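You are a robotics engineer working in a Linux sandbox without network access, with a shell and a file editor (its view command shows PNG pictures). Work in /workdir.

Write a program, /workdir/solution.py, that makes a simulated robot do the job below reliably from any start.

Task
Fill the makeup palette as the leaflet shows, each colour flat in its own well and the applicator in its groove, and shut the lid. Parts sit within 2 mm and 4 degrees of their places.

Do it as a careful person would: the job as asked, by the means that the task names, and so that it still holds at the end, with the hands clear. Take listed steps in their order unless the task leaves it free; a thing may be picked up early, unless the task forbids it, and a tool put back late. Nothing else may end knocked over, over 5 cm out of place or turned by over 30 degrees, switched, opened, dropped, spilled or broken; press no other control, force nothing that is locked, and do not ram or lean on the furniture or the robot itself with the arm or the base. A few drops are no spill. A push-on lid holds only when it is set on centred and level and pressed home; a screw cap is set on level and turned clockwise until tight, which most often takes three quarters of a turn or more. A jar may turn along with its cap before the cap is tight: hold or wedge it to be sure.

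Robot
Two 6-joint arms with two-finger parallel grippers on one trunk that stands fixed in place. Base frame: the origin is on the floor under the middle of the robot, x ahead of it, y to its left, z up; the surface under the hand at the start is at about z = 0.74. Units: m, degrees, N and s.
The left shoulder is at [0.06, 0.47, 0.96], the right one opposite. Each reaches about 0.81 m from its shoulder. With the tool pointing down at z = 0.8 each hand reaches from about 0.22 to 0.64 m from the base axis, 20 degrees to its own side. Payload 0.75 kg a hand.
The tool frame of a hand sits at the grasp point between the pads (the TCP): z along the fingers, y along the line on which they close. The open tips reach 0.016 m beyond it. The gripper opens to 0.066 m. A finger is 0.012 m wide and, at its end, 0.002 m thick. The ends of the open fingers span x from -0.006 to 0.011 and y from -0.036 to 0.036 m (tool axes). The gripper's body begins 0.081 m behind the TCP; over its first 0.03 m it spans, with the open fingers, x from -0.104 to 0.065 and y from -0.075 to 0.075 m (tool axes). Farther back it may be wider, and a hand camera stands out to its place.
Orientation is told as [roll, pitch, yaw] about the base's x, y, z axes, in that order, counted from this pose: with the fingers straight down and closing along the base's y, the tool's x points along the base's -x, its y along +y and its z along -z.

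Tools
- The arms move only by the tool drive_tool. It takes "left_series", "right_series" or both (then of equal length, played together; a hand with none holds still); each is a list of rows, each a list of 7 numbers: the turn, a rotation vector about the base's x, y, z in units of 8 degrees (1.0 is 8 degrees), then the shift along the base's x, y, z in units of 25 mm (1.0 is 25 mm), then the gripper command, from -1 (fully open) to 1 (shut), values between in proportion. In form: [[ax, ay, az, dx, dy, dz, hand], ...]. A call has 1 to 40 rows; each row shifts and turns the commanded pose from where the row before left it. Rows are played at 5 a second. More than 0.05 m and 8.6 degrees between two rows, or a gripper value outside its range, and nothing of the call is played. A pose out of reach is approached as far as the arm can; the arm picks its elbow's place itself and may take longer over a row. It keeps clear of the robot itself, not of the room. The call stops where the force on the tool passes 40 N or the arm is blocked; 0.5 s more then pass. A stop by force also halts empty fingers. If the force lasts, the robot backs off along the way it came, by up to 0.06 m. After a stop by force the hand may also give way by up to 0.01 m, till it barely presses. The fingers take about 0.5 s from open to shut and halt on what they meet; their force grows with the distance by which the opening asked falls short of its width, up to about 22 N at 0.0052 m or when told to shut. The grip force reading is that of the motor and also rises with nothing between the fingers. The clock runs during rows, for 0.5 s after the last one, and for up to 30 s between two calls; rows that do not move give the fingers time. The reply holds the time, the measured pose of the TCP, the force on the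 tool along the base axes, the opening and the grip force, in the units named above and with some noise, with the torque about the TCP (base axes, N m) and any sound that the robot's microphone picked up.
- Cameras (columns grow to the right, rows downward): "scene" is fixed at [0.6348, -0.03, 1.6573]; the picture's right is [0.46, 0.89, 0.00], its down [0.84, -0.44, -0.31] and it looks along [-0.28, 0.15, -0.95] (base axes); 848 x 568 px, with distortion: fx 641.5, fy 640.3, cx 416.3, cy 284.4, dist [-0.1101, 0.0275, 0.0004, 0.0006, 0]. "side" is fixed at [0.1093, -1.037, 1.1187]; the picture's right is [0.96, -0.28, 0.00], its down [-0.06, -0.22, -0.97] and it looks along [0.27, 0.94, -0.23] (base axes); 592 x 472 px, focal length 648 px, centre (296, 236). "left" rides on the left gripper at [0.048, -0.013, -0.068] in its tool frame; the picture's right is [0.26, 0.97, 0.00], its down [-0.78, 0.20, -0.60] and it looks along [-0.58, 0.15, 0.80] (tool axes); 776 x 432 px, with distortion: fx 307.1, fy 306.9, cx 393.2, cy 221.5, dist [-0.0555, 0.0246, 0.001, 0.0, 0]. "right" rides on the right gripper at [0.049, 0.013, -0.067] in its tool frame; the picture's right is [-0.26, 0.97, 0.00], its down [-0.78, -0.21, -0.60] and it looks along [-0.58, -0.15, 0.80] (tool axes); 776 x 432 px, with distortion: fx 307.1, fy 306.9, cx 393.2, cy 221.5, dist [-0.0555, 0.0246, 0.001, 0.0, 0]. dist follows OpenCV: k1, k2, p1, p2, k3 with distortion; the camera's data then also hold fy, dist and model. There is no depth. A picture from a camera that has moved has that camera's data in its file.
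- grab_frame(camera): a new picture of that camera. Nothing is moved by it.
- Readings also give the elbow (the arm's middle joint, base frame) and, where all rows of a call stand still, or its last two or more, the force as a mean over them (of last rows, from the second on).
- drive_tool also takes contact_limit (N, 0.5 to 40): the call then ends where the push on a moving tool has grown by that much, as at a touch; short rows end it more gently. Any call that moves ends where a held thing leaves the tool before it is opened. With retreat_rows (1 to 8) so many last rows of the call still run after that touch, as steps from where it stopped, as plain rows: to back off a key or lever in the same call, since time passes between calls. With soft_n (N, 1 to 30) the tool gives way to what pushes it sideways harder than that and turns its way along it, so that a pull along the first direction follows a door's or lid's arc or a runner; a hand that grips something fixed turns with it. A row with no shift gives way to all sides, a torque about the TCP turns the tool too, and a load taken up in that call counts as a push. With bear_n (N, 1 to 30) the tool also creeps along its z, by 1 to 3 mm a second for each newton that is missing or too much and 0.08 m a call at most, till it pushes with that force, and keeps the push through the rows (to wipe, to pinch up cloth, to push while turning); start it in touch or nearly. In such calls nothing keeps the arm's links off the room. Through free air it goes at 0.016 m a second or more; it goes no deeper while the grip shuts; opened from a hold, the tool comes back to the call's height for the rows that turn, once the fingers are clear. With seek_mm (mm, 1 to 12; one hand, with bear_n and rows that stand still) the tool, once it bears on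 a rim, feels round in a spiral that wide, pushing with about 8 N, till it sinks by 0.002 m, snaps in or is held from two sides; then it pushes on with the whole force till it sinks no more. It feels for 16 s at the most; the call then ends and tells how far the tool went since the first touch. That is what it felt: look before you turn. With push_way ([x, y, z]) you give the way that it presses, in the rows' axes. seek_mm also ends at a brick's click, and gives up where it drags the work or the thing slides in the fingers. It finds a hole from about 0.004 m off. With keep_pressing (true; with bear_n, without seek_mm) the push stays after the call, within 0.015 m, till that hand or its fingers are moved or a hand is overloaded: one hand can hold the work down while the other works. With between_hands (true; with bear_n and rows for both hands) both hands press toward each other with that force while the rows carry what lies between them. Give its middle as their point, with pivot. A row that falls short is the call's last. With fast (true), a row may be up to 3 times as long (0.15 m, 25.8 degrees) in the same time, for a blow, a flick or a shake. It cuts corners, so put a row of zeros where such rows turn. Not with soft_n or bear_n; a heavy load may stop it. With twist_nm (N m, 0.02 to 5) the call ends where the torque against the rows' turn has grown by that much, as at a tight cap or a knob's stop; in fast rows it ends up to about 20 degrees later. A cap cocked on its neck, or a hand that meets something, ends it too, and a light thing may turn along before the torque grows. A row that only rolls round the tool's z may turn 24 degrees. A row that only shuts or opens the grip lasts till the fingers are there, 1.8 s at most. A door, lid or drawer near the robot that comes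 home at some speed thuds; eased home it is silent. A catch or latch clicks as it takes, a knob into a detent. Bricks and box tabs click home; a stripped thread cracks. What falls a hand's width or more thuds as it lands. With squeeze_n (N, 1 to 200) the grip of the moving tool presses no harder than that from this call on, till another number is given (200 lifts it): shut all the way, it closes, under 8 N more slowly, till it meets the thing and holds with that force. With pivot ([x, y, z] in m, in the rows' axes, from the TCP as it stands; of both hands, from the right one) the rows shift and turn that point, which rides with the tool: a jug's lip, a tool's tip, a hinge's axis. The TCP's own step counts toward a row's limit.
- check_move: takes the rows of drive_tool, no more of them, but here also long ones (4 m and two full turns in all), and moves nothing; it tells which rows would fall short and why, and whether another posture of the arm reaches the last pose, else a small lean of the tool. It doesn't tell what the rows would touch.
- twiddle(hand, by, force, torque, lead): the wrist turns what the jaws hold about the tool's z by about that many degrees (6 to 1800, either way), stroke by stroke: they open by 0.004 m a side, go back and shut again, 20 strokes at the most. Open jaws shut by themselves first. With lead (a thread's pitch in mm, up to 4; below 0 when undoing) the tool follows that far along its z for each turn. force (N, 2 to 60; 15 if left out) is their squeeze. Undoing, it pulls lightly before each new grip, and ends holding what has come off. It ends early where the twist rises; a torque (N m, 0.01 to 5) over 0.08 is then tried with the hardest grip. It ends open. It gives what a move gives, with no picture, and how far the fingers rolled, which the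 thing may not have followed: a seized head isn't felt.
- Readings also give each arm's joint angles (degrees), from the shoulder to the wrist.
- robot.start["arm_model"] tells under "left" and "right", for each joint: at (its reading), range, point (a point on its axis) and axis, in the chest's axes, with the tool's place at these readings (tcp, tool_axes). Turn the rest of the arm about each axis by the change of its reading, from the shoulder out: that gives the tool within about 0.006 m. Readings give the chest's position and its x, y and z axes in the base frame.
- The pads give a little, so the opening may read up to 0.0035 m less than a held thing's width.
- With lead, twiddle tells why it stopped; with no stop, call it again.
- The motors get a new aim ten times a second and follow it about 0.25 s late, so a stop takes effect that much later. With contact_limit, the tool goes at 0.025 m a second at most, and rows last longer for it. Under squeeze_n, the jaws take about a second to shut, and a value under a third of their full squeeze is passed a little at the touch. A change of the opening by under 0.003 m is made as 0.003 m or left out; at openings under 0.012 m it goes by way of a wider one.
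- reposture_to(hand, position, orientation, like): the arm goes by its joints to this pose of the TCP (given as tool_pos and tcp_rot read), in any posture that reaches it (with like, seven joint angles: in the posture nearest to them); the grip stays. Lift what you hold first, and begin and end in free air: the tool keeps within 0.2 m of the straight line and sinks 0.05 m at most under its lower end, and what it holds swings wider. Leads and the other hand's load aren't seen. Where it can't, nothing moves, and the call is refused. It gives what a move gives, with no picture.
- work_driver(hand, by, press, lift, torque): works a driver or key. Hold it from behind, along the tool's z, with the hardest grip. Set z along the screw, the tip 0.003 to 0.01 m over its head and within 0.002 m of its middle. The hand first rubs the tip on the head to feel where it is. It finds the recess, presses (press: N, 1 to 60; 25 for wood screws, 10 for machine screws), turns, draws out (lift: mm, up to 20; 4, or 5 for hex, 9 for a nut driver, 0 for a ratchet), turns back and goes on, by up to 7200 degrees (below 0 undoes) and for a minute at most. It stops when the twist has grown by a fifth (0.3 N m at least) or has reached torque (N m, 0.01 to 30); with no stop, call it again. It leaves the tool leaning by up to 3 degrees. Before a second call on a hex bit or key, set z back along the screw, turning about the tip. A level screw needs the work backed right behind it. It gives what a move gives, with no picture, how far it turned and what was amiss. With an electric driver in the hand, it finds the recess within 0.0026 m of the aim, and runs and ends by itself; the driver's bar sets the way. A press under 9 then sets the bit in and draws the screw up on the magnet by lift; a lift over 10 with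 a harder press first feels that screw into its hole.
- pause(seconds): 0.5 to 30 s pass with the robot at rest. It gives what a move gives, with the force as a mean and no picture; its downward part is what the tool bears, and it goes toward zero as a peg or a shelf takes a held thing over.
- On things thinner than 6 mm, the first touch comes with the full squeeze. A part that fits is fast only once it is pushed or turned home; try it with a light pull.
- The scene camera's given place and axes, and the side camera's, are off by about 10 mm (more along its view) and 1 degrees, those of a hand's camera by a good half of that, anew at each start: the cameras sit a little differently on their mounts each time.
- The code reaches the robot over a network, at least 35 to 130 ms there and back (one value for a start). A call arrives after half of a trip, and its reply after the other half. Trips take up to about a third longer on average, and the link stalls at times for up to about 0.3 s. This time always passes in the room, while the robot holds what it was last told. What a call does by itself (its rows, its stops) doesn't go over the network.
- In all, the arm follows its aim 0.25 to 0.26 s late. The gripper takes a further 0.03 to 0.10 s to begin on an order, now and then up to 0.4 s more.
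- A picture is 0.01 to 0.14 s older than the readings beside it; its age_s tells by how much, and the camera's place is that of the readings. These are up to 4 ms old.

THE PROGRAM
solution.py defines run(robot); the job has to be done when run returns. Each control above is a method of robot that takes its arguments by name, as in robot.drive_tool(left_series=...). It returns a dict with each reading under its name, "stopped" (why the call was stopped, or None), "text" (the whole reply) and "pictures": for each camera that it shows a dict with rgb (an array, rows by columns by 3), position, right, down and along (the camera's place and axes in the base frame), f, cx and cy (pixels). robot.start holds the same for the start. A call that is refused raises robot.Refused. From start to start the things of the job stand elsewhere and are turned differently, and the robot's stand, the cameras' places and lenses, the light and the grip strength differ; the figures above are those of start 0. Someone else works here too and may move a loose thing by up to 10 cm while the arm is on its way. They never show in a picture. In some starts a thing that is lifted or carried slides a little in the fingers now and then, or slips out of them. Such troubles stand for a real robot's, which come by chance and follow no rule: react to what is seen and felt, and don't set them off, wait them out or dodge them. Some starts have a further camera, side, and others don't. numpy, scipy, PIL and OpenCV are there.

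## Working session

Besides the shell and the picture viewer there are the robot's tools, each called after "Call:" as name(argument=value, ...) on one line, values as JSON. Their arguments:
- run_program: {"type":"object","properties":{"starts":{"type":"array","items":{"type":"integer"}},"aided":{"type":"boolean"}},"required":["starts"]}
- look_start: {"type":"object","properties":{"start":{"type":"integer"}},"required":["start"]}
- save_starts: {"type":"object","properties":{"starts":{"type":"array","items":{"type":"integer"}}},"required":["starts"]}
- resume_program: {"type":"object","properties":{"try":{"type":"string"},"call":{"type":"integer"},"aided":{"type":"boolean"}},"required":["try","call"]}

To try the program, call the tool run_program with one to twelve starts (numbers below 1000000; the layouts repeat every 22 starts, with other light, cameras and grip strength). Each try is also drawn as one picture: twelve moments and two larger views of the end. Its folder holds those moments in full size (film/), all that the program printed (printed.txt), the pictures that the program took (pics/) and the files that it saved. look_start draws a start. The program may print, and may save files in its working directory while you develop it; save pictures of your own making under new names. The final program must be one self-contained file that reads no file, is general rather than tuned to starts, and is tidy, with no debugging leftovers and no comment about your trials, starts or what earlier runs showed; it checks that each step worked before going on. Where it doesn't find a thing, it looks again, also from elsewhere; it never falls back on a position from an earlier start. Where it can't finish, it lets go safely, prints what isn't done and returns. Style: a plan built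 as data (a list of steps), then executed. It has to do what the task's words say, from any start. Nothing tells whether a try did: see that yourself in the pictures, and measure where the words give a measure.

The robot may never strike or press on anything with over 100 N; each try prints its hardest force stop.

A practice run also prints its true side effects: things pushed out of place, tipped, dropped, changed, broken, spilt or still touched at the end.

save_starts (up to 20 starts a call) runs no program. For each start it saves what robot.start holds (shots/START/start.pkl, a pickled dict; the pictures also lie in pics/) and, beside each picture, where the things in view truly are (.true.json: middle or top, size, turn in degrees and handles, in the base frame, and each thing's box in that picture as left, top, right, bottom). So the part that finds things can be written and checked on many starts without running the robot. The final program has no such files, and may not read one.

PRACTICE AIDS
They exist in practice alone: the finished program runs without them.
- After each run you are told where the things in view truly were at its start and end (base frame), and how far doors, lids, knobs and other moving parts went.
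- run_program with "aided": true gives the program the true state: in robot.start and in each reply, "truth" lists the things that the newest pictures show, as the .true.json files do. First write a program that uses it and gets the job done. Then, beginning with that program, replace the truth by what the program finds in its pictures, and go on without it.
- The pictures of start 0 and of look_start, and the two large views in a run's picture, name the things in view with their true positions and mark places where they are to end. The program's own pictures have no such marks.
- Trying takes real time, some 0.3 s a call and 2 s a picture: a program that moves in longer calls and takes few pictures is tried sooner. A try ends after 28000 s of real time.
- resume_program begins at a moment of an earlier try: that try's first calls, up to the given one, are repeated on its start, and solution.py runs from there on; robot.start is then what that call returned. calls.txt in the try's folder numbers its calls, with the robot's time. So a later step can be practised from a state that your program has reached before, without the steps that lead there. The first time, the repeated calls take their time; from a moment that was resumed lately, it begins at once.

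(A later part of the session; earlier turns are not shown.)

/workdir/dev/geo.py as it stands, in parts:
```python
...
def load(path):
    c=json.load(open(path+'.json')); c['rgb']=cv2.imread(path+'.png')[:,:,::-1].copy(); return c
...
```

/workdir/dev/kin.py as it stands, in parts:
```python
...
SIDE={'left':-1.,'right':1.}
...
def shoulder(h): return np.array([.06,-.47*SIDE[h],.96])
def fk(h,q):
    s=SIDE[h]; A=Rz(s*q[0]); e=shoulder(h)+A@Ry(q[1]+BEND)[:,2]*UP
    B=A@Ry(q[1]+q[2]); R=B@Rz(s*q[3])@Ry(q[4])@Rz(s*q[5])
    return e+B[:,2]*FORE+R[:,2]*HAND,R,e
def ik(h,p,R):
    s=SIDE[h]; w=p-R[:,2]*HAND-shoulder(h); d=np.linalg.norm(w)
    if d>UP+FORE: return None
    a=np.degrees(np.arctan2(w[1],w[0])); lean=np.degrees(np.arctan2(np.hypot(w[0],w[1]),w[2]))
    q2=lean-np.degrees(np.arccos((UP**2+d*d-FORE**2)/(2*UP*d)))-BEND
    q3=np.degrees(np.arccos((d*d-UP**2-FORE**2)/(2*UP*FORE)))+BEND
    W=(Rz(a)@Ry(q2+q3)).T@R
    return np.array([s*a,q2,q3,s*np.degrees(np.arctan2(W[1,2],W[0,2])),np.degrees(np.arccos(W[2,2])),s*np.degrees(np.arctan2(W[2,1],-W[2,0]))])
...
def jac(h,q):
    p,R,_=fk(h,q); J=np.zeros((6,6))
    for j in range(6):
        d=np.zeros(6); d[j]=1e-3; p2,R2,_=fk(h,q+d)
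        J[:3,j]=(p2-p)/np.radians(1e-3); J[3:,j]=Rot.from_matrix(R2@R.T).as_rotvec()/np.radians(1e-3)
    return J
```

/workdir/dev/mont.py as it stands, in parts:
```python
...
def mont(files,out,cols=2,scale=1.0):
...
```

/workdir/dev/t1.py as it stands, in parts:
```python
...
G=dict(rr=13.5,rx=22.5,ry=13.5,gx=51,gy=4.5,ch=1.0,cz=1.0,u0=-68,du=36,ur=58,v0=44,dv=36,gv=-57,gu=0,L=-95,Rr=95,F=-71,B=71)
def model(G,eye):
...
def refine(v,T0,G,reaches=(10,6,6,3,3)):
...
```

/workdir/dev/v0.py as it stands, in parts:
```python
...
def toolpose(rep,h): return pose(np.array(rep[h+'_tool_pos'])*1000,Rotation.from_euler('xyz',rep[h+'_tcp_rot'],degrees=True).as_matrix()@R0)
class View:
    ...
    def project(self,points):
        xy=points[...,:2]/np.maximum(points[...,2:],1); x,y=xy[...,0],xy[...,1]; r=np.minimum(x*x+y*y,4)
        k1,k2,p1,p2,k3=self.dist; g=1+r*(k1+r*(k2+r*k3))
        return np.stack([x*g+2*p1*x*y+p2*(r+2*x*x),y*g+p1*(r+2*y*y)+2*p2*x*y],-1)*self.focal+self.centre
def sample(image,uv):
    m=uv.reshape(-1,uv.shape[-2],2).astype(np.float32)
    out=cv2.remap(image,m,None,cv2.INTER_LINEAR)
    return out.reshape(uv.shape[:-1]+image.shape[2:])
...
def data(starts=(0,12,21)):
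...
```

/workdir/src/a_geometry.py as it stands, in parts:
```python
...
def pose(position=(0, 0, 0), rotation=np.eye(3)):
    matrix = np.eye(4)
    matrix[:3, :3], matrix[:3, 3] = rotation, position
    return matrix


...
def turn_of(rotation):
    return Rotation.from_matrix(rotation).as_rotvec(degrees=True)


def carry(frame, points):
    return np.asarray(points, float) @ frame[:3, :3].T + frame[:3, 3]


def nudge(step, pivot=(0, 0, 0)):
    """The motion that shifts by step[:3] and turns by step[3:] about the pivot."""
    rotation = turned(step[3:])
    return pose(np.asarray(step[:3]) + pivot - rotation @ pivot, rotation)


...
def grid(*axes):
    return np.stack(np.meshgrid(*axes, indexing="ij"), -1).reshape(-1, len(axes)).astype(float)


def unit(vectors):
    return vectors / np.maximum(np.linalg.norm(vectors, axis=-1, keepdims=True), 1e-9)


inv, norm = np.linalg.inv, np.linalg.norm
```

```bash
cd /workdir; cat > dev/t2.py <<'E'
__name__='x'
exec(open('/workdir/dev/t1.py').read())
res=pickle.load(open('tmp/palfits.pkl','rb'))
V=[];Ts=[]
for s,i,c,tag,T,W,rep,pic,d in res:
    v=View(pic); v.soft=cv2.GaussianBlur(v.rgb,(0,0),.6)
    dark=cv2.morphologyEx((v.rgb.max(2)<75).astype(np.uint8),cv2.MORPH_OPEN,np.ones((7,7))); v.free[cv2.dilate(dark,np.ones((9,9)))>0]=0
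    V.append(v);Ts.append(T)
keys=['rr','rx','ry','gx','gy','ch','cz','ur','gv','gu','L','Rr','F','dv']
import copy
def model2(G,eye,n0=None):
    return model(G,eye)
# keep sample counts fixed
def box(hx,hy,step=3,corner=2):
    P=[];O=[]
    for o,h,l in (((1,0),hx,hy),((-1,0),hx,hy),((0,1),hy,hx),((0,-1),hy,hx)):
        n=2 if l<8 else 8 if l<18 else 14 if l<30 else 32
        t=np.linspace(-l+corner,l-corner,n); o=np.array(o+(0,),float)
        P.append(o*h+t[:,None]*np.array([-o[1],o[0],0])); O.append(np.tile(o,(len(t),1)))
    return np.vstack(P),np.vstack(O)
for it in range(6):
    H=0;b=0;D=[]
    for k,v in enumerate(V):
        T,sc,(P,O,K,use,q,n,w,r)=refine(v,Ts[k],G,(4,3,3)); Ts[k]=T; D.append((P,O,K,use,q,n,w,r))
        eye=inv(T)[:3,3]
        f=lambda x,G:((v.project(carry(T@nudge(x),model(G,eye)[0]))-q)*n).sum(1)
        r=f(np.zeros(6),G); J=np.stack([(f(d,G)-r)/.01 for d in np.eye(6)*.01],1)
        Jg=np.stack([(f(np.zeros(6),{**G,a:G[a]+.001})-r)/.001 for a in keys],1); bad=abs(Jg).max(1)>30
        ww=w/(1+(r/.6)**2)*~bad
        A=J.T@(J*ww[:,None]);B=J.T@(Jg*ww[:,None]); C=Jg.T@(Jg*ww[:,None])
        H=H+C-B.T@np.linalg.solve(A,B); b=b+Jg.T@(ww*r)-B.T@np.linalg.solve(A,J.T@(ww*r))
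    x=-np.linalg.solve(H+np.eye(len(keys))*.1,b)
    for a,d in zip(keys,x): G[a]+=d
    print({a:round(float(G[a]),2) for a in keys},np.mean([np.sqrt(np.average(np.minimum(d[-1]**2,4),weights=d[-2])) for d in D]))
ims=[]
for k in (2,5,8,12,14,19):
    im=cv2.resize(res[k][7]['rgb'][:,:,::-1],None,fx=1,fy=1).copy()
    P,O,K,use,q,n,w,r=D[k]; uv=V[k].project(carry(Ts[k],P))
    for a,ww,rr,u in zip(uv,w,r,use):
        if u and abs(a).max()<1000: cv2.circle(im,tuple(np.round(a*16).astype(int)),20,(0,255,0) if ww>0 and abs(rr)<.8 else (0,0,255) if ww>0 else (255,128,0),-1,cv2.LINE_AA,4)
    ims.append(im)
sys.path.append('dev'); from mont import mont
mont(ims,'tmp/m.png',2)
pickle.dump([r[:4]+(T,)+r[5:] for r,T in zip(res,Ts)],open('tmp/palfits2.pkl','wb'))
E
python3 dev/t2.py
```

```text
{'rr': 13.58, 'rx': 22.55, 'ry': 13.58, 'gx': 50.79, 'gy': 4.59, 'ch': 0.79, 'cz': 0.9, 'ur': 58.02, 'gv': -56.66, 'gu': 0.02, 'L': -94.7, 'Rr': 94.73, 'F': -70.73, 'dv': 36.0} 0.5361249888520618
{'rr': 13.61, 'rx': 22.57, 'ry': 13.6, 'gx': 50.77, 'gy': 4.64, 'ch': 0.72, 'cz': 0.87, 'ur': 58.04, 'gv': -56.52, 'gu': 0.02, 'L': -94.59, 'Rr': 94.62, 'F': -70.71, 'dv': 35.99} 0.445514256339174
{'rr': 13.63, 'rx': 22.59, 'ry': 13.62, 'gx': 50.76, 'gy': 4.68, 'ch': 0.66, 'cz': 0.85, 'ur': 58.04, 'gv': -56.47, 'gu': 0.01, 'L': -94.58, 'Rr': 94.6, 'F': -70.77, 'dv': 35.98} 0.42768414121670967
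{'rr': 13.65, 'rx': 22.61, 'ry': 13.63, 'gx': 50.76, 'gy': 4.72, 'ch': 0.59, 'cz': 0.81, 'ur': 58.04, 'gv': -56.46, 'gu': 0.03, 'L': -94.61, 'Rr': 94.63, 'F': -70.88, 'dv': 35.98} 0.4015405784913258
{'rr': 13.66, 'rx': 22.62, 'ry': 13.64, 'gx': 50.76, 'gy': 4.73, 'ch': 0.56, 'cz': 0.79, 'ur': 58.04, 'gv': -56.46, 'gu': 0.02, 'L': -94.62, 'Rr': 94.68, 'F': -70.92, 'dv': 35.99} 0.3888270933456824
{'rr': 13.67, 'rx': 22.63, 'ry': 13.65, 'gx': 50.76, 'gy': 4.74, 'ch': 0.53, 'cz': 0.77, 'ur': 58.04, 'gv': -56.47, 'gu': 0.03, 'L': -94.62, 'Rr': 94.71, 'F': -70.94, 'dv': 35.99} 0.3890294666800872
```

View /workdir/tmp/m.png

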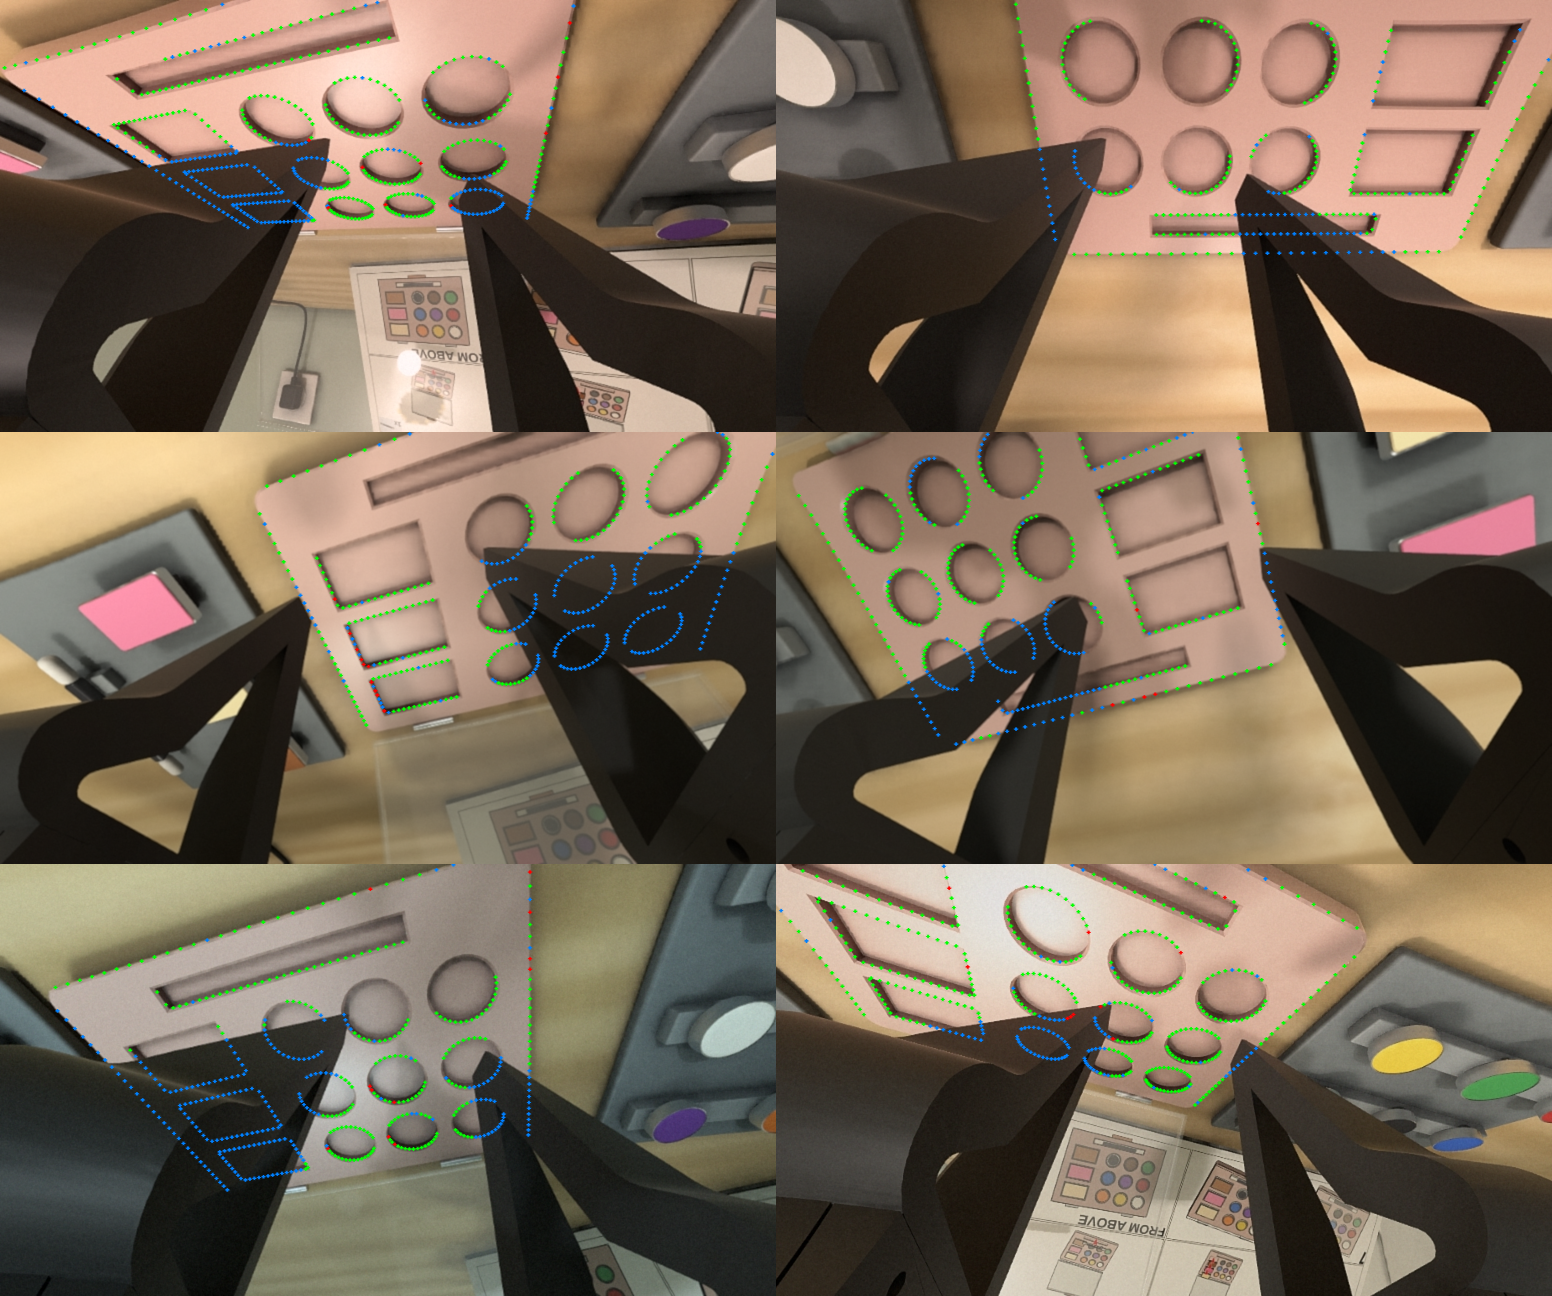

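```bash
cd /workdir; cat > dev/t3.py <<'E'
exec(open('/workdir/dev/v0.py').read())
sys.path.append('dev'); import kin
from scipy.optimize import least_squares
np.set_printoptions(suppress=True,precision=2,linewidth=160)
res=pickle.load(open('tmp/palfits2.pkl','rb'))
def FK(h,q): p,R,_=kin.fk(h,q); return pose(p*1000,R)
def grav(h,q):
    def U(q):
        p,R,e=kin.fk(h,q); w=p-R[:,2]*kin.HAND; s=kin.shoulder(h)
        return 9.81*(1.0*(e[2]+s[2])/2+0.8*(e[2]+w[2])/2+0.9*(w+R[:,2]*.09)[2])
    return np.array([(U(q+d)-U(q))/np.radians(.01) for d in np.eye(6)*.01])
for s,h in ((0,'left'),(0,'right'),(21,'left'),(21,'right')):
    R=[r for r in res if r[0]==s and r[2]==h]
    D=[]
    for _,i,c,tag,T,W,rep,pic,d in R:
        tool=toolpose(rep,h); q=kin.ik(h,tool[:3,3]/1000,tool[:3,:3]); D.append((q,inv(tool)@View(pic).pose,T,W,grav(h,q),tag))
    for sag in (0,1):
        def f(x,show=False):
            out=[]
            for q,M,T,W,g,tag in D:
                tool=FK(h,q+x[:6]-sag*g*np.array([0,x[15],x[15],x[16],x[16],0]))
                Wp=W@nudge([x[12],x[13],0,0,0,x[14]])
                toolm=Wp@inv(T)@inv(nudge(x[6:12]))@inv(M)
                e=np.r_[toolm[:3,3]-tool[:3,3],turn_of(toolm[:3,:3]@tool[:3,:3].T)]
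                if show: print('   ',tag.ljust(15),e,q.round(0))
                out.append(e/[.5,.5,.5,.25,.25,.25])
            return np.r_[np.concatenate(out),x/[2,2,2,2,2,2,4,4,6,.7,.7,.7,1,1,.5,1,2]]
        r=least_squares(f,np.zeros(17)); print(s,h,'sag',sag,'cost',round(r.cost,1),r.x)
    f(r.x,True)
E
python3 dev/t3.py
```

```text
0 left sag 0 cost 15.5 [-0.6   0.47 -0.77  0.19  2.08 -0.68 -0.89  2.28  0.64 -0.34  0.11  0.2  -2.45 -2.41  0.59  0.    0.  ]
0 left sag 1 cost 15.0 [-0.6   0.73 -0.68  0.17  2.08 -0.71 -0.89  2.12  0.91 -0.34  0.1   0.2  -2.31 -2.28  0.56 -0.03  0.19]
    left -30 0      [ 0.4  -0.43 -0.14  0.26  0.03  0.15] [50. 56. 49.  0. 75. 20.]
    left -30 15     [ 0.    0.1  -0.15  0.01  0.11  0.02] [52. 44. 74. -7. 48. 26.]
    left -30 30     [-0.21 -0.17  0.19 -0.12  0.22 -0.08] [ 55.  39.  90. -27.  27.  46.]
    left 0 25       [ 0.42  0.35 -0.06  0.    0.13 -0.13] [ 58.  46.  74. -29.  50.  74.]
    left -70 25     [-0.56 -0.05 -0.11  0.16  0.08  0.25] [ 46.  40.  84.  19.  35. -38.]
    left 165 -15    [ 0.05 -0.    0.07  0.15  0.25 -0.04] [  54.   47.   67.  -11.   56. -136.]
    left 165 -30    [-0.2  -0.06  0.22 -0.01  0.24 -0.19] [  57.   42.   82.  -32.   40. -116.]
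    left 190 -25    [ 0.64 -0.34  0.22  0.02  0.22 -0.1 ] [  58.   50.   65.  -26.   60. -100.]
0 right sag 0 cost 10.6 [-1.35  0.   -0.3   3.13  1.33  1.1   0.79  8.97 -4.15 -0.62 -0.25 -0.03 -0.05 -0.35 -0.71  0.    0.  ]
0 right sag 1 cost 10.4 [-1.34  0.32 -0.2   3.14  1.33  1.1   0.79  9.08 -4.25 -0.62 -0.25 -0.04 -0.11 -0.29 -0.71 -0.03 -0.17]
    right 0 0       [ 0.17 -0.17 -0.22  0.05  0.07 -0.03] [49. 50. 59.  0. 70. 49.]
    right 0 25      [ 0.23 -0.01  0.39  0.11  0.22  0.07] [ 57.  42.  81. -29.  46.  74.]
    right 90 25     [-0.15 -0.37 -0.15  0.04 -0.06  0.03] [ 41.  41.  82.  29.  45. -68.]
    right 40 30     [-0.08  0.31 -0.32  0.16 -0.08  0.09] [ 50.  35.  96. -12.  20.  19.]
    right 180 -25   [-0.07  0.26  0.37 -0.02  0.2  -0.03] [  56.   43.   77.  -27.   51. -108.]
    right -90 -25   [-0.02 -0.06 -0.03  0.11  0.34  0.04] [ 42.  40.  82.  24.  43. 117.]
21 left sag 0 cost 7.1 [-1.18  0.06 -0.4   1.8   2.21  1.5  -0.99  3.11 -4.42  0.19  0.18 -0.07 -1.22 -1.17  0.17  0.    0.  ]
21 left sag 1 cost 6.8 [-1.18  0.27 -0.34  1.79  2.22  1.48 -0.99  3.01 -4.26  0.2   0.18 -0.07 -1.12 -1.08  0.15 -0.02  0.11]
    left -30 0      [ 0.13  0.04 -0.45  0.07 -0.01  0.04] [53. 61. 39.  0. 79. 23.]
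    left -30 15     [ 0.07 -0.36  0.09  0.07  0.05  0.07] [55. 48. 65. -7. 53. 29.]
    left -30 30     [-0.19 -0.03  0.15  0.01  0.15  0.01] [ 58.  41.  83. -27.  31.  48.]
    left 0 25       [ 0.23  0.23 -0.12 -0.    0.03 -0.09] [ 61.  49.  66. -27.  55.  75.]
    left -70 25     [-0.16 -0.03 -0.24  0.04  0.12  0.1 ] [ 50.  43.  78.  16.  37. -31.]
    left 165 -15    [ 0.09 -0.25  0.59  0.08  0.13 -0.01] [  57.   52.   59.  -11.   61. -133.]
    left 165 -30    [-0.18  0.2   0.02  0.04  0.12 -0.1 ] [  61.   45.   75.  -31.   44. -115.]
    left 190 -25    [ 0.26 -0.1   0.09 -0.02  0.03 -0.07] [ 61.  55.  55. -25.  66. -99.]
21 right sag 0 cost 6.6 [ 0.77  0.51 -0.63 -2.75  0.53  1.45 -2.17  6.47 -3.95  0.59 -0.38  0.02  0.64 -0.55 -0.16  0.    0.  ]
21 right sag 1 cost 6.4 [ 0.76  0.81 -0.53 -2.75  0.53  1.45 -2.17  6.55 -4.02  0.59 -0.38  0.01  0.57 -0.49 -0.16 -0.03 -0.16]
    right 0 0       [ 0.11  0.39 -0.1  -0.12 -0.04 -0.02] [48. 43. 73.  0. 63. 47.]
    right 0 25      [-0.   -0.34 -0.34 -0.03  0.06  0.07] [ 56.  36.  92. -31.  42.  77.]
    right 90 25     [-0.13  0.21 -0.08 -0.16 -0.01 -0.01] [ 40.  36.  91.  31.  42. -72.]
    right 40 30     [ 0.05 -0.14  0.07  0.1   0.04  0.06] [ 49.  30. 105. -14.  15.  21.]
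    right 180 -25   [ 0.02  0.21  0.51 -0.06  0.04  0.01] [  56.   37.   89.  -29.   45. -105.]
    right -90 -25   [ 0.09 -0.21  0.    0.01  0.07 -0.09] [ 41.  35.  92.  28.  40. 110.]
```

```bash
cd /workdir; cat > dev/t4.py <<'E'
exec(open('/workdir/dev/v0.py').read())
sys.path.append('dev'); from mont import mont
ims=[]
for s,i,c,tag,pic,rep,tr in data():
    if tag=='finger' and s in (0,21) and c=='left' and round(rep[c+'_width']*1000) in (66,65,33,32,34,23,22,24):
        print(s,c,rep[c+'_width'])
        im=(255*(pic['rgb'][:,:,::-1]/255.)**.6).astype(np.uint8); ims.append(im)
mont([ims[k] for k in (0,3,1,4,2,5)],'tmp/m.png',2)
E
python3 dev/t4.py
```

```text
0 left 0.0659
0 left 0.0329
0 left 0.023
21 left 0.0661
21 left 0.0331
21 left 0.0229
```

View /workdir/tmp/m.png

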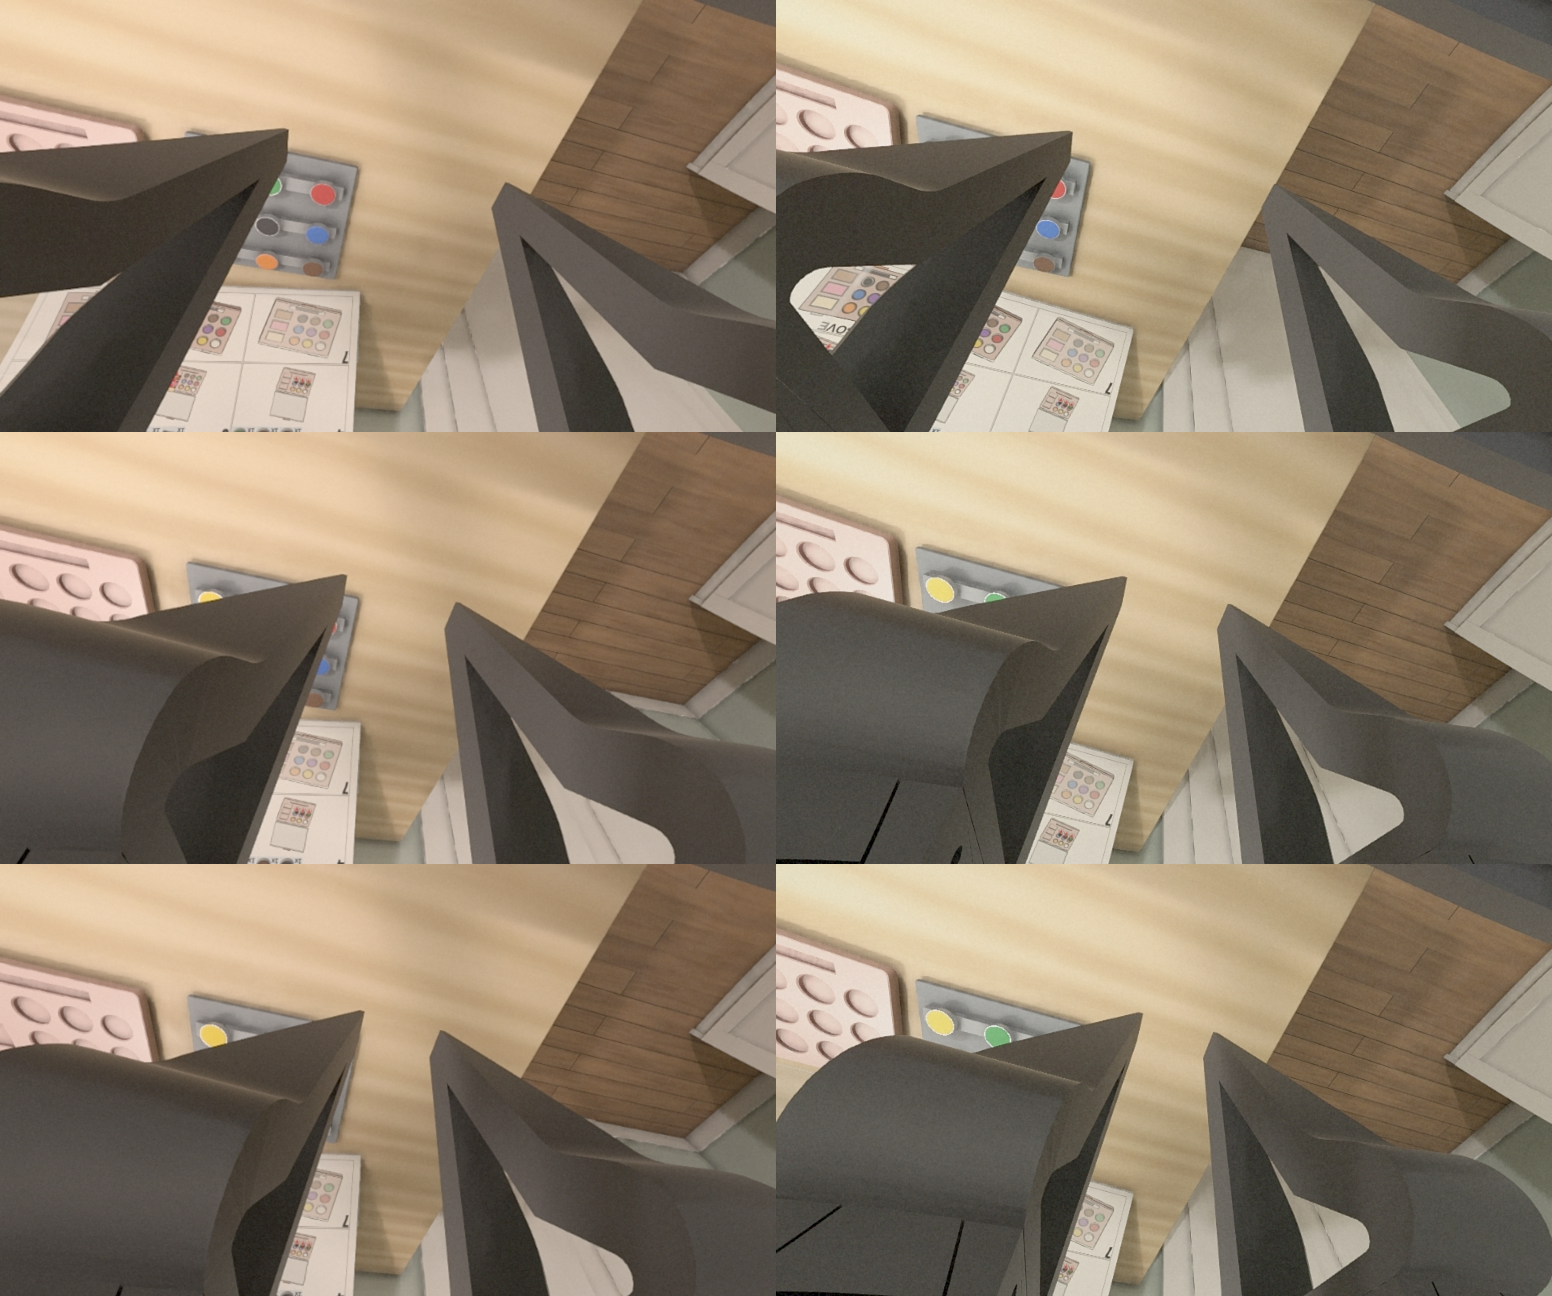

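```bash
cd /workdir; cat > dev/t5.py <<'E'
exec(open('/workdir/dev/v0.py').read())
sys.path.append('dev'); from mont import mont
from scipy.optimize import least_squares
np.set_printoptions(suppress=True,precision=2,linewidth=160)
# g: top edge start y, top edge end x,y ; tip far corner x ; far edge end x,y; tip y far
g0=np.array([1.5,17,11, 1, -8,4.5, 0,11.])
def fmodel(g,w):
    P=[];D=[];S=[];I=[]
    for side in (1,-1):
        for k,(a,b,n) in enumerate((([g[1],g[2],-10],[g[7],g[0],16],12),([11,0,16],[g[3],g[6],16],8),([g[3],g[6],16],[g[4],g[5],-20],16))):
            a=np.array(a,float);b=np.array(b,float); t=np.linspace(.08,.92,n)[:,None] if k!=1 else np.linspace(.2,.8,n)[:,None]
            p=(a+(b-a)*t+[0,w/2,0])*[1,side,1]; P.append(p); D.append(np.tile(unit(b-a)*[1,side,1]*side,(n,1))); I+= [k]*n
    return np.vstack(P),np.vstack(D),np.array(I)
def flat(v,T,P,D):
    uv=v.project(carry(T,P)); t=unit(v.project(carry(T,P+D*.1))-uv); return uv,np.c_[t[:,1],-t[:,0]]
def measure(v,T,P,D,reach):
    uv,n=flat(v,T,P,D); t=np.arange(-reach-1,reach+1.01,.5); pts=uv[:,None]+t[None,:,None]*n[:,None]
    prof=sample(v.soft,pts); s=-prof.mean(2); r=(s[:,2:]-s[:,:-2])/(prof.mean(2).max(1)[:,None]+20); t=t[1:-1]
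    k=(r*np.exp(-.5*(t/reach)**2))[:,1:-1].argmax(1)+1; i=np.arange(len(k))
    a,b,d=r[i,k-1],r[i,k],r[i,k+1]; ok=(b>=a)&(b>=d)&(b>.03)
    off=t[k]+.25*(d-a)/np.maximum(2*b-a-d,1e-9)*ok
    return uv+off[:,None]*n,n,ok*np.clip(b/.12,0,1)
sets={}
for s,i,c,tag,pic,rep,tr in data():
    if tag=='finger' and rep[c+'_width']>.02:
        v=View(pic); v.soft=cv2.GaussianBlur(v.rgb,(0,0),.6); sets.setdefault((s,c),[]).append((v,rep[c+'_width']*1000,inv(v.pose)@toolpose(rep,c)))
g=g0.copy(); X={}
for key,L in sets.items():
    S=grid(np.arange(-14,14.1,1),np.arange(-14,14.1,1),np.arange(-14,14.1,2)); sc=0
    for v,w,T in L:
        P,D,I=fmodel(g,w); uv,n=flat(v,T,P,D)
        b=cv2.GaussianBlur(np.log(v.rgb.mean(2)+10),(0,0),2.5); gr=np.dstack([cv2.Sobel(b,-1,1,0),cv2.Sobel(b,-1,0,1)])/8
        uv=v.project(carry(T,P)[None]+(S@T[:3,:3].T)[:,None]); sc=sc+np.tanh(-(sample(gr,uv)*n).sum(2)/.08).mean(1)
    X[key]=np.r_[S[sc.argmax()],0,0,0]; print(key,X[key],sc.max()/len(L))
for reach in (10,8,5,3,3,3):
    Ms={key:[measure(v,T@nudge(X[key],(0,0,16)),*fmodel(g,w)[:2],reach) for v,w,T in L] for key,L in sets.items()}
    def f(x):
        out=[]
        for j,(key,L) in enumerate(sets.items()):
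            y=x[8+6*j:14+6*j]
            for (v,w,T),(q,n,ww) in zip(L,Ms[key]):
                out.append(((v.project(carry(T@nudge(y,(0,0,16)),fmodel(x[:8],w)[0]))-q)*n).sum(1)*ww**.5)
            out.append(y/[4,4,4,.6,.6,.6]*.5)
        return np.concatenate(out)
    r=least_squares(f,np.concatenate([g]+list(X.values())),loss='soft_l1',f_scale=.5,max_nfev=15); g=r.x[:8]
    for j,key in enumerate(sets): X[key]=r.x[8+6*j:14+6*j]
    print(g,np.sqrt(np.mean(np.minimum(r.fun**2,4))))
for k in X: print(k,X[k])
ims=[]
for key,L in sets.items():
  for v,w,T in (L[0],L[2]):
    im=cv2.resize((255*(v.rgb[:,:,::-1]/255.)**.6).astype(np.uint8)[80:280,230:600],None,fx=2,fy=2)
    for a in v.project(carry(T@nudge(X[key],(0,0,16)),fmodel(g,w)[0])): cv2.circle(im,tuple(np.round(((a-[230,80])*2+.5)*16).astype(int)),20,(0,255,0),-1,cv2.LINE_AA,4)
    ims.append(im)
mont(ims[:8],'tmp/m.png',2)
pickle.dump({k:sets[k][0][2]@nudge(X[k],(0,0,16)) for k in X},open('tmp/mounts.pkl','wb'))
E
time python3 dev/t5.py
```

```text
(0, 'left') [-1.  0.  2.  0.  0.  0.] 0.7551207961034209
(0, 'right') [ 2.  2. 10.  0.  0.  0.] 0.8729740859955094
(12, 'left') [-3.  6.  0.  0.  0.  0.] 0.7036103414180774
(12, 'right') [-11.  -5.  14.   0.   0.   0.] 0.8674143503477096
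(21, 'left') [-4.  1.  8.  0.  0.  0.] 0.714355654785857
(21, 'right') [-2.  4.  8.  0.  0.  0.] 0.8082425889061166
[  1.73  16.64  12.52   1.38 -11.17   3.64  -0.05  11.19] 0.500584874141056
[  1.62  16.41  12.75   1.22 -11.52   3.46  -0.04  11.13] 0.46012578522853365
[  1.61  15.62  12.77   0.42 -12.32   3.46  -0.04  10.34] 0.43261986069661823
[  1.7   15.42  12.76   0.26 -12.53   3.45  -0.05  10.13] 0.3786305744752131
[  1.75  15.99  12.75   0.83 -11.99   3.46  -0.05  10.68] 0.36845175192853585
[  1.69  15.51  12.8    0.37 -12.43   3.45  -0.05  10.24] 0.36163136809408775
(0, 'left') [ 1.07  0.04 -0.9   0.42  0.14  0.15]
(0, 'right') [ 3.94  2.12  7.91 -0.41  0.34 -0.47]
(12, 'left') [-2.06  6.17 -0.32 -1.32  0.14  0.39]
(12, 'right') [-8.77 -4.92 10.81  1.17 -0.07  0.04]
(21, 'left') [-2.08  0.66  5.18 -0.02 -0.22  0.66]
(21, 'right') [-0.35  3.43  5.86 -0.15 -0.7   0.27]
real	0m13.253s
user	0m15.567s
sys	0m0.557s
```

View /workdir/tmp/m.png

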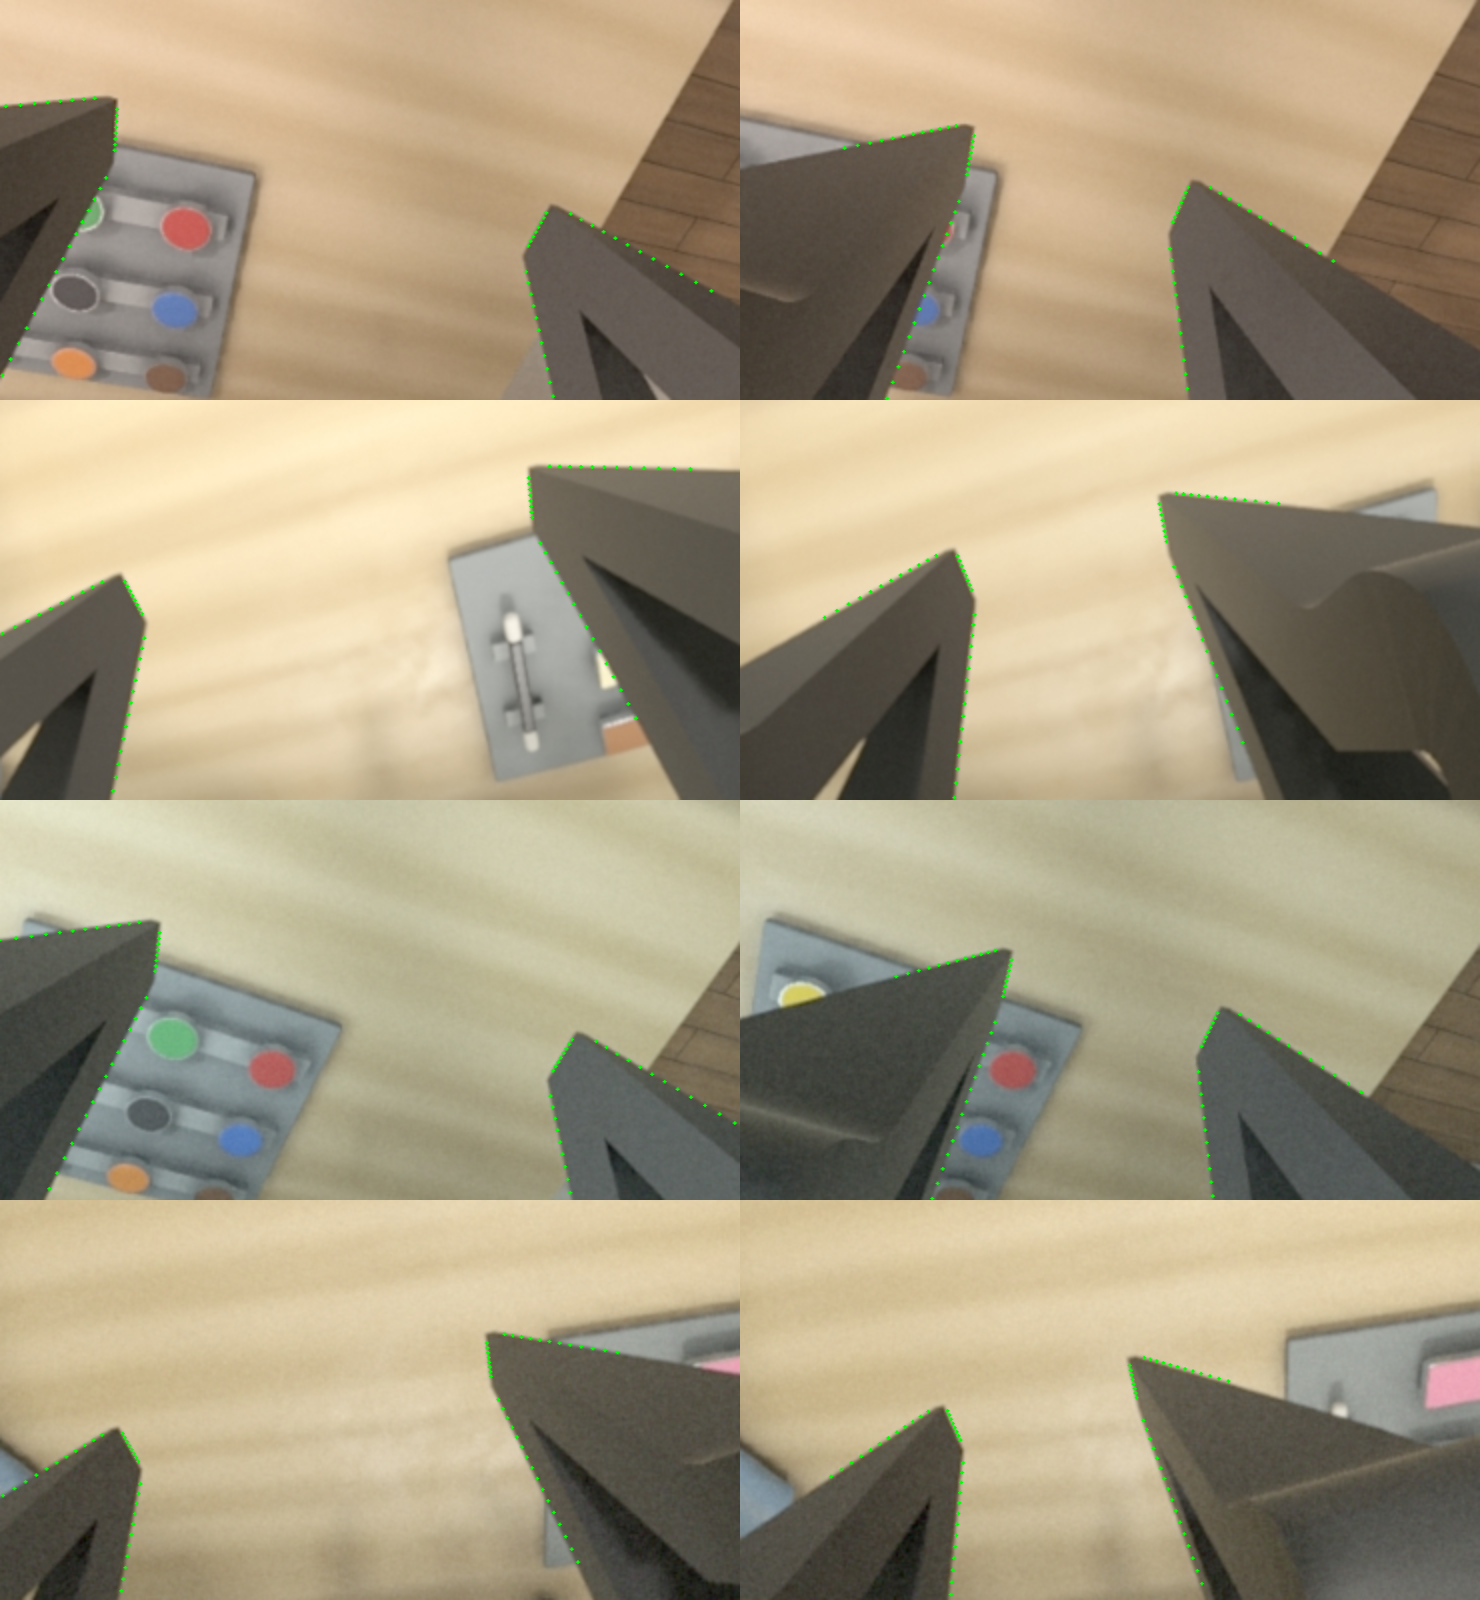

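```bash
cd /workdir; cat > dev/t6.py <<'E'
exec(open('/workdir/dev/t3.py').read().split('for s,h in')[0])
Mo=pickle.load(open('tmp/mounts.pkl','rb'))
for s,h in ((0,'left'),(0,'right'),(21,'left'),(21,'right')):
    R=[r for r in res if r[0]==s and r[2]==h]
    D=[]
    for _,i,c,tag,T,W,rep,pic,d in R:
        tool=toolpose(rep,h); q=kin.ik(h,tool[:3,3]/1000,tool[:3,:3]); D.append((q,Mo[(s,h)],T,W,tag))
    def f(x,show=False):
        out=[]
        for q,M,T,W,tag in D:
            tool=nudge([0,0,0,x[15],x[16],0],(60,-470*kin.SIDE[h],960))@FK(h,q+x[:6])@nudge(x[6:12],(0,0,16))
            Wp=W@nudge([x[12],x[13],0,0,0,x[14]])
            toolm=Wp@inv(T)@M
            e=np.r_[toolm[:3,3]-tool[:3,3],turn_of(toolm[:3,:3]@tool[:3,:3].T)]
            if show: print('   ',tag.ljust(15),e,q.round(0))
            out.append(e/[.3,.3,.3,.12,.12,.12])
        return np.r_[np.concatenate(out),x/[2,2,2,2,2,2,10,10,10,1,1,1,1,1,.5,.3,.3]]
    r=least_squares(f,np.zeros(17)); print(s,h,'cost',round(r.cost,1),r.x, '\n sd',np.sqrt(np.diag(inv(r.jac.T@r.jac))))
    f(r.x,True)
E
python3 dev/t6.py
```

```text
0 left cost 22.4 [-0.6   0.   -0.19 -0.17  1.95 -0.62 -1.9  -0.06 -1.18  0.14 -0.09  0.16 -3.51 -3.29  0.53 -0.12  0.32] 
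 sd [0.1  0.34 0.22 0.1  0.09 0.91 0.12 0.13 0.6  0.05 0.05 0.9  0.75 0.82 0.18 0.23 0.18]
    left -30 0      [ 0.05 -0.28  0.04  0.17 -0.06  0.11] [50. 56. 49.  0. 75. 20.]
    left -30 15     [ 0.06  0.06 -0.13 -0.04  0.06  0.02] [52. 44. 74. -7. 48. 26.]
    left -30 30     [ 0.01 -0.06 -0.1  -0.08  0.04 -0.07] [ 55.  39.  90. -27.  27.  46.]
    left 0 25       [ 0.07  0.2  -0.03 -0.04  0.08 -0.08] [ 58.  46.  74. -29.  50.  74.]
    left -70 25     [-0.12 -0.13  0.05  0.14 -0.02  0.19] [ 46.  40.  84.  19.  35. -38.]
    left 165 -15    [-0.01 -0.1   0.35  0.14  0.06  0.01] [  54.   47.   67.  -11.   56. -136.]
    left 165 -30    [ 0.   -0.06  0.01  0.02  0.07 -0.12] [  57.   42.   82.  -32.   40. -116.]
    left 190 -25    [ 0.22  0.04 -0.02  0.02  0.12 -0.08] [  58.   50.   65.  -26.   60. -100.]
0 right cost 11.7 [-1.38  0.05 -0.36  2.9   1.33  0.41 -1.91  0.24 -0.91  0.04 -0.18  0.1   0.11 -0.34 -0.44  0.27  0.25] 
 sd [0.1  0.31 0.2  0.09 0.1  0.9  0.13 0.13 0.45 0.05 0.05 0.9  0.76 0.84 0.16 0.2  0.19]
    right 0 0       [-0.16 -0.05  0.    0.03 -0.02 -0.06] [49. 50. 59.  0. 70. 49.]
    right 0 25      [ 0.08 -0.28  0.01  0.03  0.12  0.09] [ 57.  42.  81. -29.  46.  74.]
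    right 90 25     [ 0.09  0.08  0.1  -0.08 -0.07 -0.03] [ 41.  41.  82.  29.  45. -68.]
    right 40 30     [-0.15  0.32 -0.34  0.13 -0.18  0.07] [ 50.  35.  96. -12.  20.  19.]
    right 180 -25   [-0.02  0.1   0.24 -0.16 -0.   -0.03] [  56.   43.   77.  -27.   51. -108.]
    right -90 -25   [ 0.18 -0.15  0.03  0.04  0.23 -0.03] [ 42.  40.  82.  24.  43. 117.]
21 left cost 8.5 [-1.17 -0.01 -0.15  1.67  2.09  0.93 -1.91 -0.05  0.17 -0.13 -0.09 -0.23 -1.48 -1.43  0.23 -0.13  0.1 ] 
 sd [0.1  0.34 0.21 0.1  0.09 0.91 0.12 0.13 0.62 0.05 0.05 0.9  0.73 0.8  0.18 0.23 0.18]
    left -30 0      [ 0.05 -0.   -0.18 -0.   -0.04  0.  ] [53. 61. 39.  0. 79. 23.]
    left -30 15     [ 0.06 -0.23  0.05  0.07  0.    0.1 ] [55. 48. 65. -7. 53. 29.]
    left -30 30     [-0.1   0.2  -0.02  0.01  0.03  0.02] [ 58.  41.  83. -27.  31.  48.]
    left 0 25       [ 0.11  0.11 -0.26 -0.05  0.03 -0.05] [ 61.  49.  66. -27.  55.  75.]
    left -70 25     [-0.09 -0.19  0.04  0.01  0.05  0.06] [ 50.  43.  78.  16.  37. -31.]
    left 165 -15    [ 0.06  0.09  0.35  0.1   0.03 -0.04] [  57.   52.   59.  -11.   61. -133.]
    left 165 -30    [-0.15 -0.12  0.18  0.05  0.06 -0.04] [  61.   45.   75.  -31.   44. -115.]
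    left 190 -25    [ 0.17  0.   -0.09 -0.04 -0.03 -0.06] [ 61.  55.  55. -25.  66. -99.]
21 right cost 10.5 [ 0.82  0.46 -0.36 -2.72  0.42  1.63 -1.95  0.03 -0.75 -0.02  0.02  0.41  1.43 -1.15 -0.18 -0.01 -0.14] 
 sd [0.1  0.3  0.19 0.09 0.09 0.9  0.13 0.13 0.43 0.05 0.05 0.9  0.77 0.87 0.17 0.2  0.18]
    right 0 0       [ 0.18  0.34 -0.05 -0.13  0.02 -0.03] [48. 43. 73.  0. 63. 47.]
    right 0 25      [-0.05 -0.15 -0.23 -0.02  0.01  0.07] [ 56.  36.  92. -31.  42.  77.]
    right 90 25     [-0.08  0.3  -0.26 -0.1  -0.06 -0.03] [ 40.  36.  91.  31.  42. -72.]
    right 40 30     [ 0.11 -0.24  0.01  0.16 -0.03  0.06] [ 49.  30. 105. -14.  15.  21.]
    right 180 -25   [ 0.   -0.03  0.49 -0.07  0.07 -0.01] [  56.   37.   89.  -29.   45. -105.]
    right -90 -25   [-0.06 -0.1   0.08  0.07  0.04 -0.07] [ 41.  35.  92.  28.  40. 110.]
```

```bash
cd /workdir; cat > dev/t7.py <<'E'
exec(open('/workdir/dev/v0.py').read())
import glob
sys.path.append('dev'); from mont import mont
np.set_printoptions(suppress=True,precision=2,linewidth=160)
names=['makeup palette']+[c+' eyeshadow pan' for c in 'white yellow orange red purple blue green brown black'.split()]+['highlighter pan','blusher pan','bronzer pan']
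rows=[];tags=[]
def add(rgb,things,tag):
    t={x['name']:x for x in things if 'box' in x}; row=[]
    for n in names:
        if n not in t: row.append([np.nan]*3); continue
        l,tp,r,b=t[n]['box']
        if n=='makeup palette':
            p=rgb[max(tp,0):b,max(l,0):r].reshape(-1,3).astype(float)+1; m=(np.log(p[:,0])+np.log(p[:,2]))/2-np.log(p[:,1])
            p=p[p.max(1)>110]; m=(np.log(p[:,0])+np.log(p[:,2]))/2-np.log(p[:,1])
            row.append(np.median(p[m>np.percentile(m,60)],0) if len(p)>500 else [np.nan]*3)
        else:
            x,y=(l+r)//2,(tp+b)//2-1
            row.append(np.median(rgb[y-2:y+3,x-2:x+3].reshape(-1,3),0) if 3<x<rgb.shape[1]-3 and 3<y<rgb.shape[0]-3 else [np.nan]*3)
    rows.append(row); tags.append(tag)
for f in sorted(glob.glob('shots/*/pics/000_scene.png')):
    add(cv2.imread(f)[:,:,::-1],json.load(open(f[:-4]+'.true.json'))['things'],f.split('/')[1])
n0=len(rows)
for s,i,c,tag,pic,rep,tr in data():
    if tag!='finger': add(pic['rgb'],tr.values(),f'{s}{c[0]}')
A=np.array(rows,float)
im=np.nan_to_num(A).astype(np.uint8).transpose(1,0,2)[:,:,::-1]
cv2.imwrite('tmp/m.png',cv2.resize(im,None,fx=15,fy=40,interpolation=cv2.INTER_NEAREST))
L=np.log(A[:n0]+8); D=L-L[:,:1]
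F=lambda D:np.stack([D.mean(-1),D[...,0]-D[...,1],D[...,2]-D[...,1]],-1)
print('pal',np.nanmedian(A[:n0,0],0),np.nanstd(F(L[:,0]),0))
for k,n in enumerate(names):
    f=F(D[:,k]); m=np.nanmedian(f,0); print(n.ljust(22),np.nanmedian(A[:n0,k],0),m,np.nanpercentile(abs(f-m),68,0),np.nanpercentile(abs(f-m),95,0))
E
python3 dev/t7.py 2>&1 | grep -v Warn
```

```text
pal [209.5 172.  153. ] [0.09 0.04 0.03]
makeup palette         [209.5 172.  153. ] [0. 0. 0.] [0. 0. 0.] [0. 0. 0.]
white eyeshadow pan    [240.5 237.5 223. ] [ 0.26 -0.18  0.04] [0.04 0.01 0.02] [0.09 0.05 0.06]
yellow eyeshadow pan   [241.  206.5  67.5] [-0.16 -0.05 -0.96] [0.05 0.04 0.15] [0.12 0.06 0.27]
orange eyeshadow pan   [204.  107.5  45. ] [-0.51  0.4  -0.66] [0.07 0.01 0.02] [0.14 0.05 0.04]
red eyeshadow pan      [172.5  58.   51. ] [-0.72  0.86  0.01] [0.06 0.02 0.01] [0.15 0.3  0.03]
purple eyeshadow pan   [109.5  66.  134.5] [-0.53  0.26  0.78] [0.08 0.02 0.01] [0.15 0.04 0.03]
blue eyeshadow pan     [ 56.  91. 158.] [-0.59 -0.6   0.65] [0.08 0.01 0.01] [0.19 0.04 0.03]
green eyeshadow pan    [ 74.5 153.   80. ] [-0.54 -0.85 -0.49] [0.04 0.02 0.01] [0.13 0.07 0.02]
brown eyeshadow pan    [88.5 61.5 43.5] [-0.96  0.13 -0.18] [0.1  0.01 0.02] [0.22 0.03 0.03]
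black eyeshadow pan    [55.  52.  51.5] [-1.09 -0.17  0.07] [0.08 0.02 0.01] [0.17 0.04 0.02]
highlighter pan        [246.5 246.5 209. ] [ 0.25 -0.19 -0.05] [0.05 0.03 0.08] [0.1  0.06 0.12]
blusher pan            [251. 171. 198.] [0.14 0.16 0.24] [0.03 0.09 0.01] [0.08 0.16 0.03]
bronzer pan            [169.5 108.5  64.5] [-0.51  0.22 -0.36] [0.09 0.01 0.01] [0.14 0.02 0.02]
```

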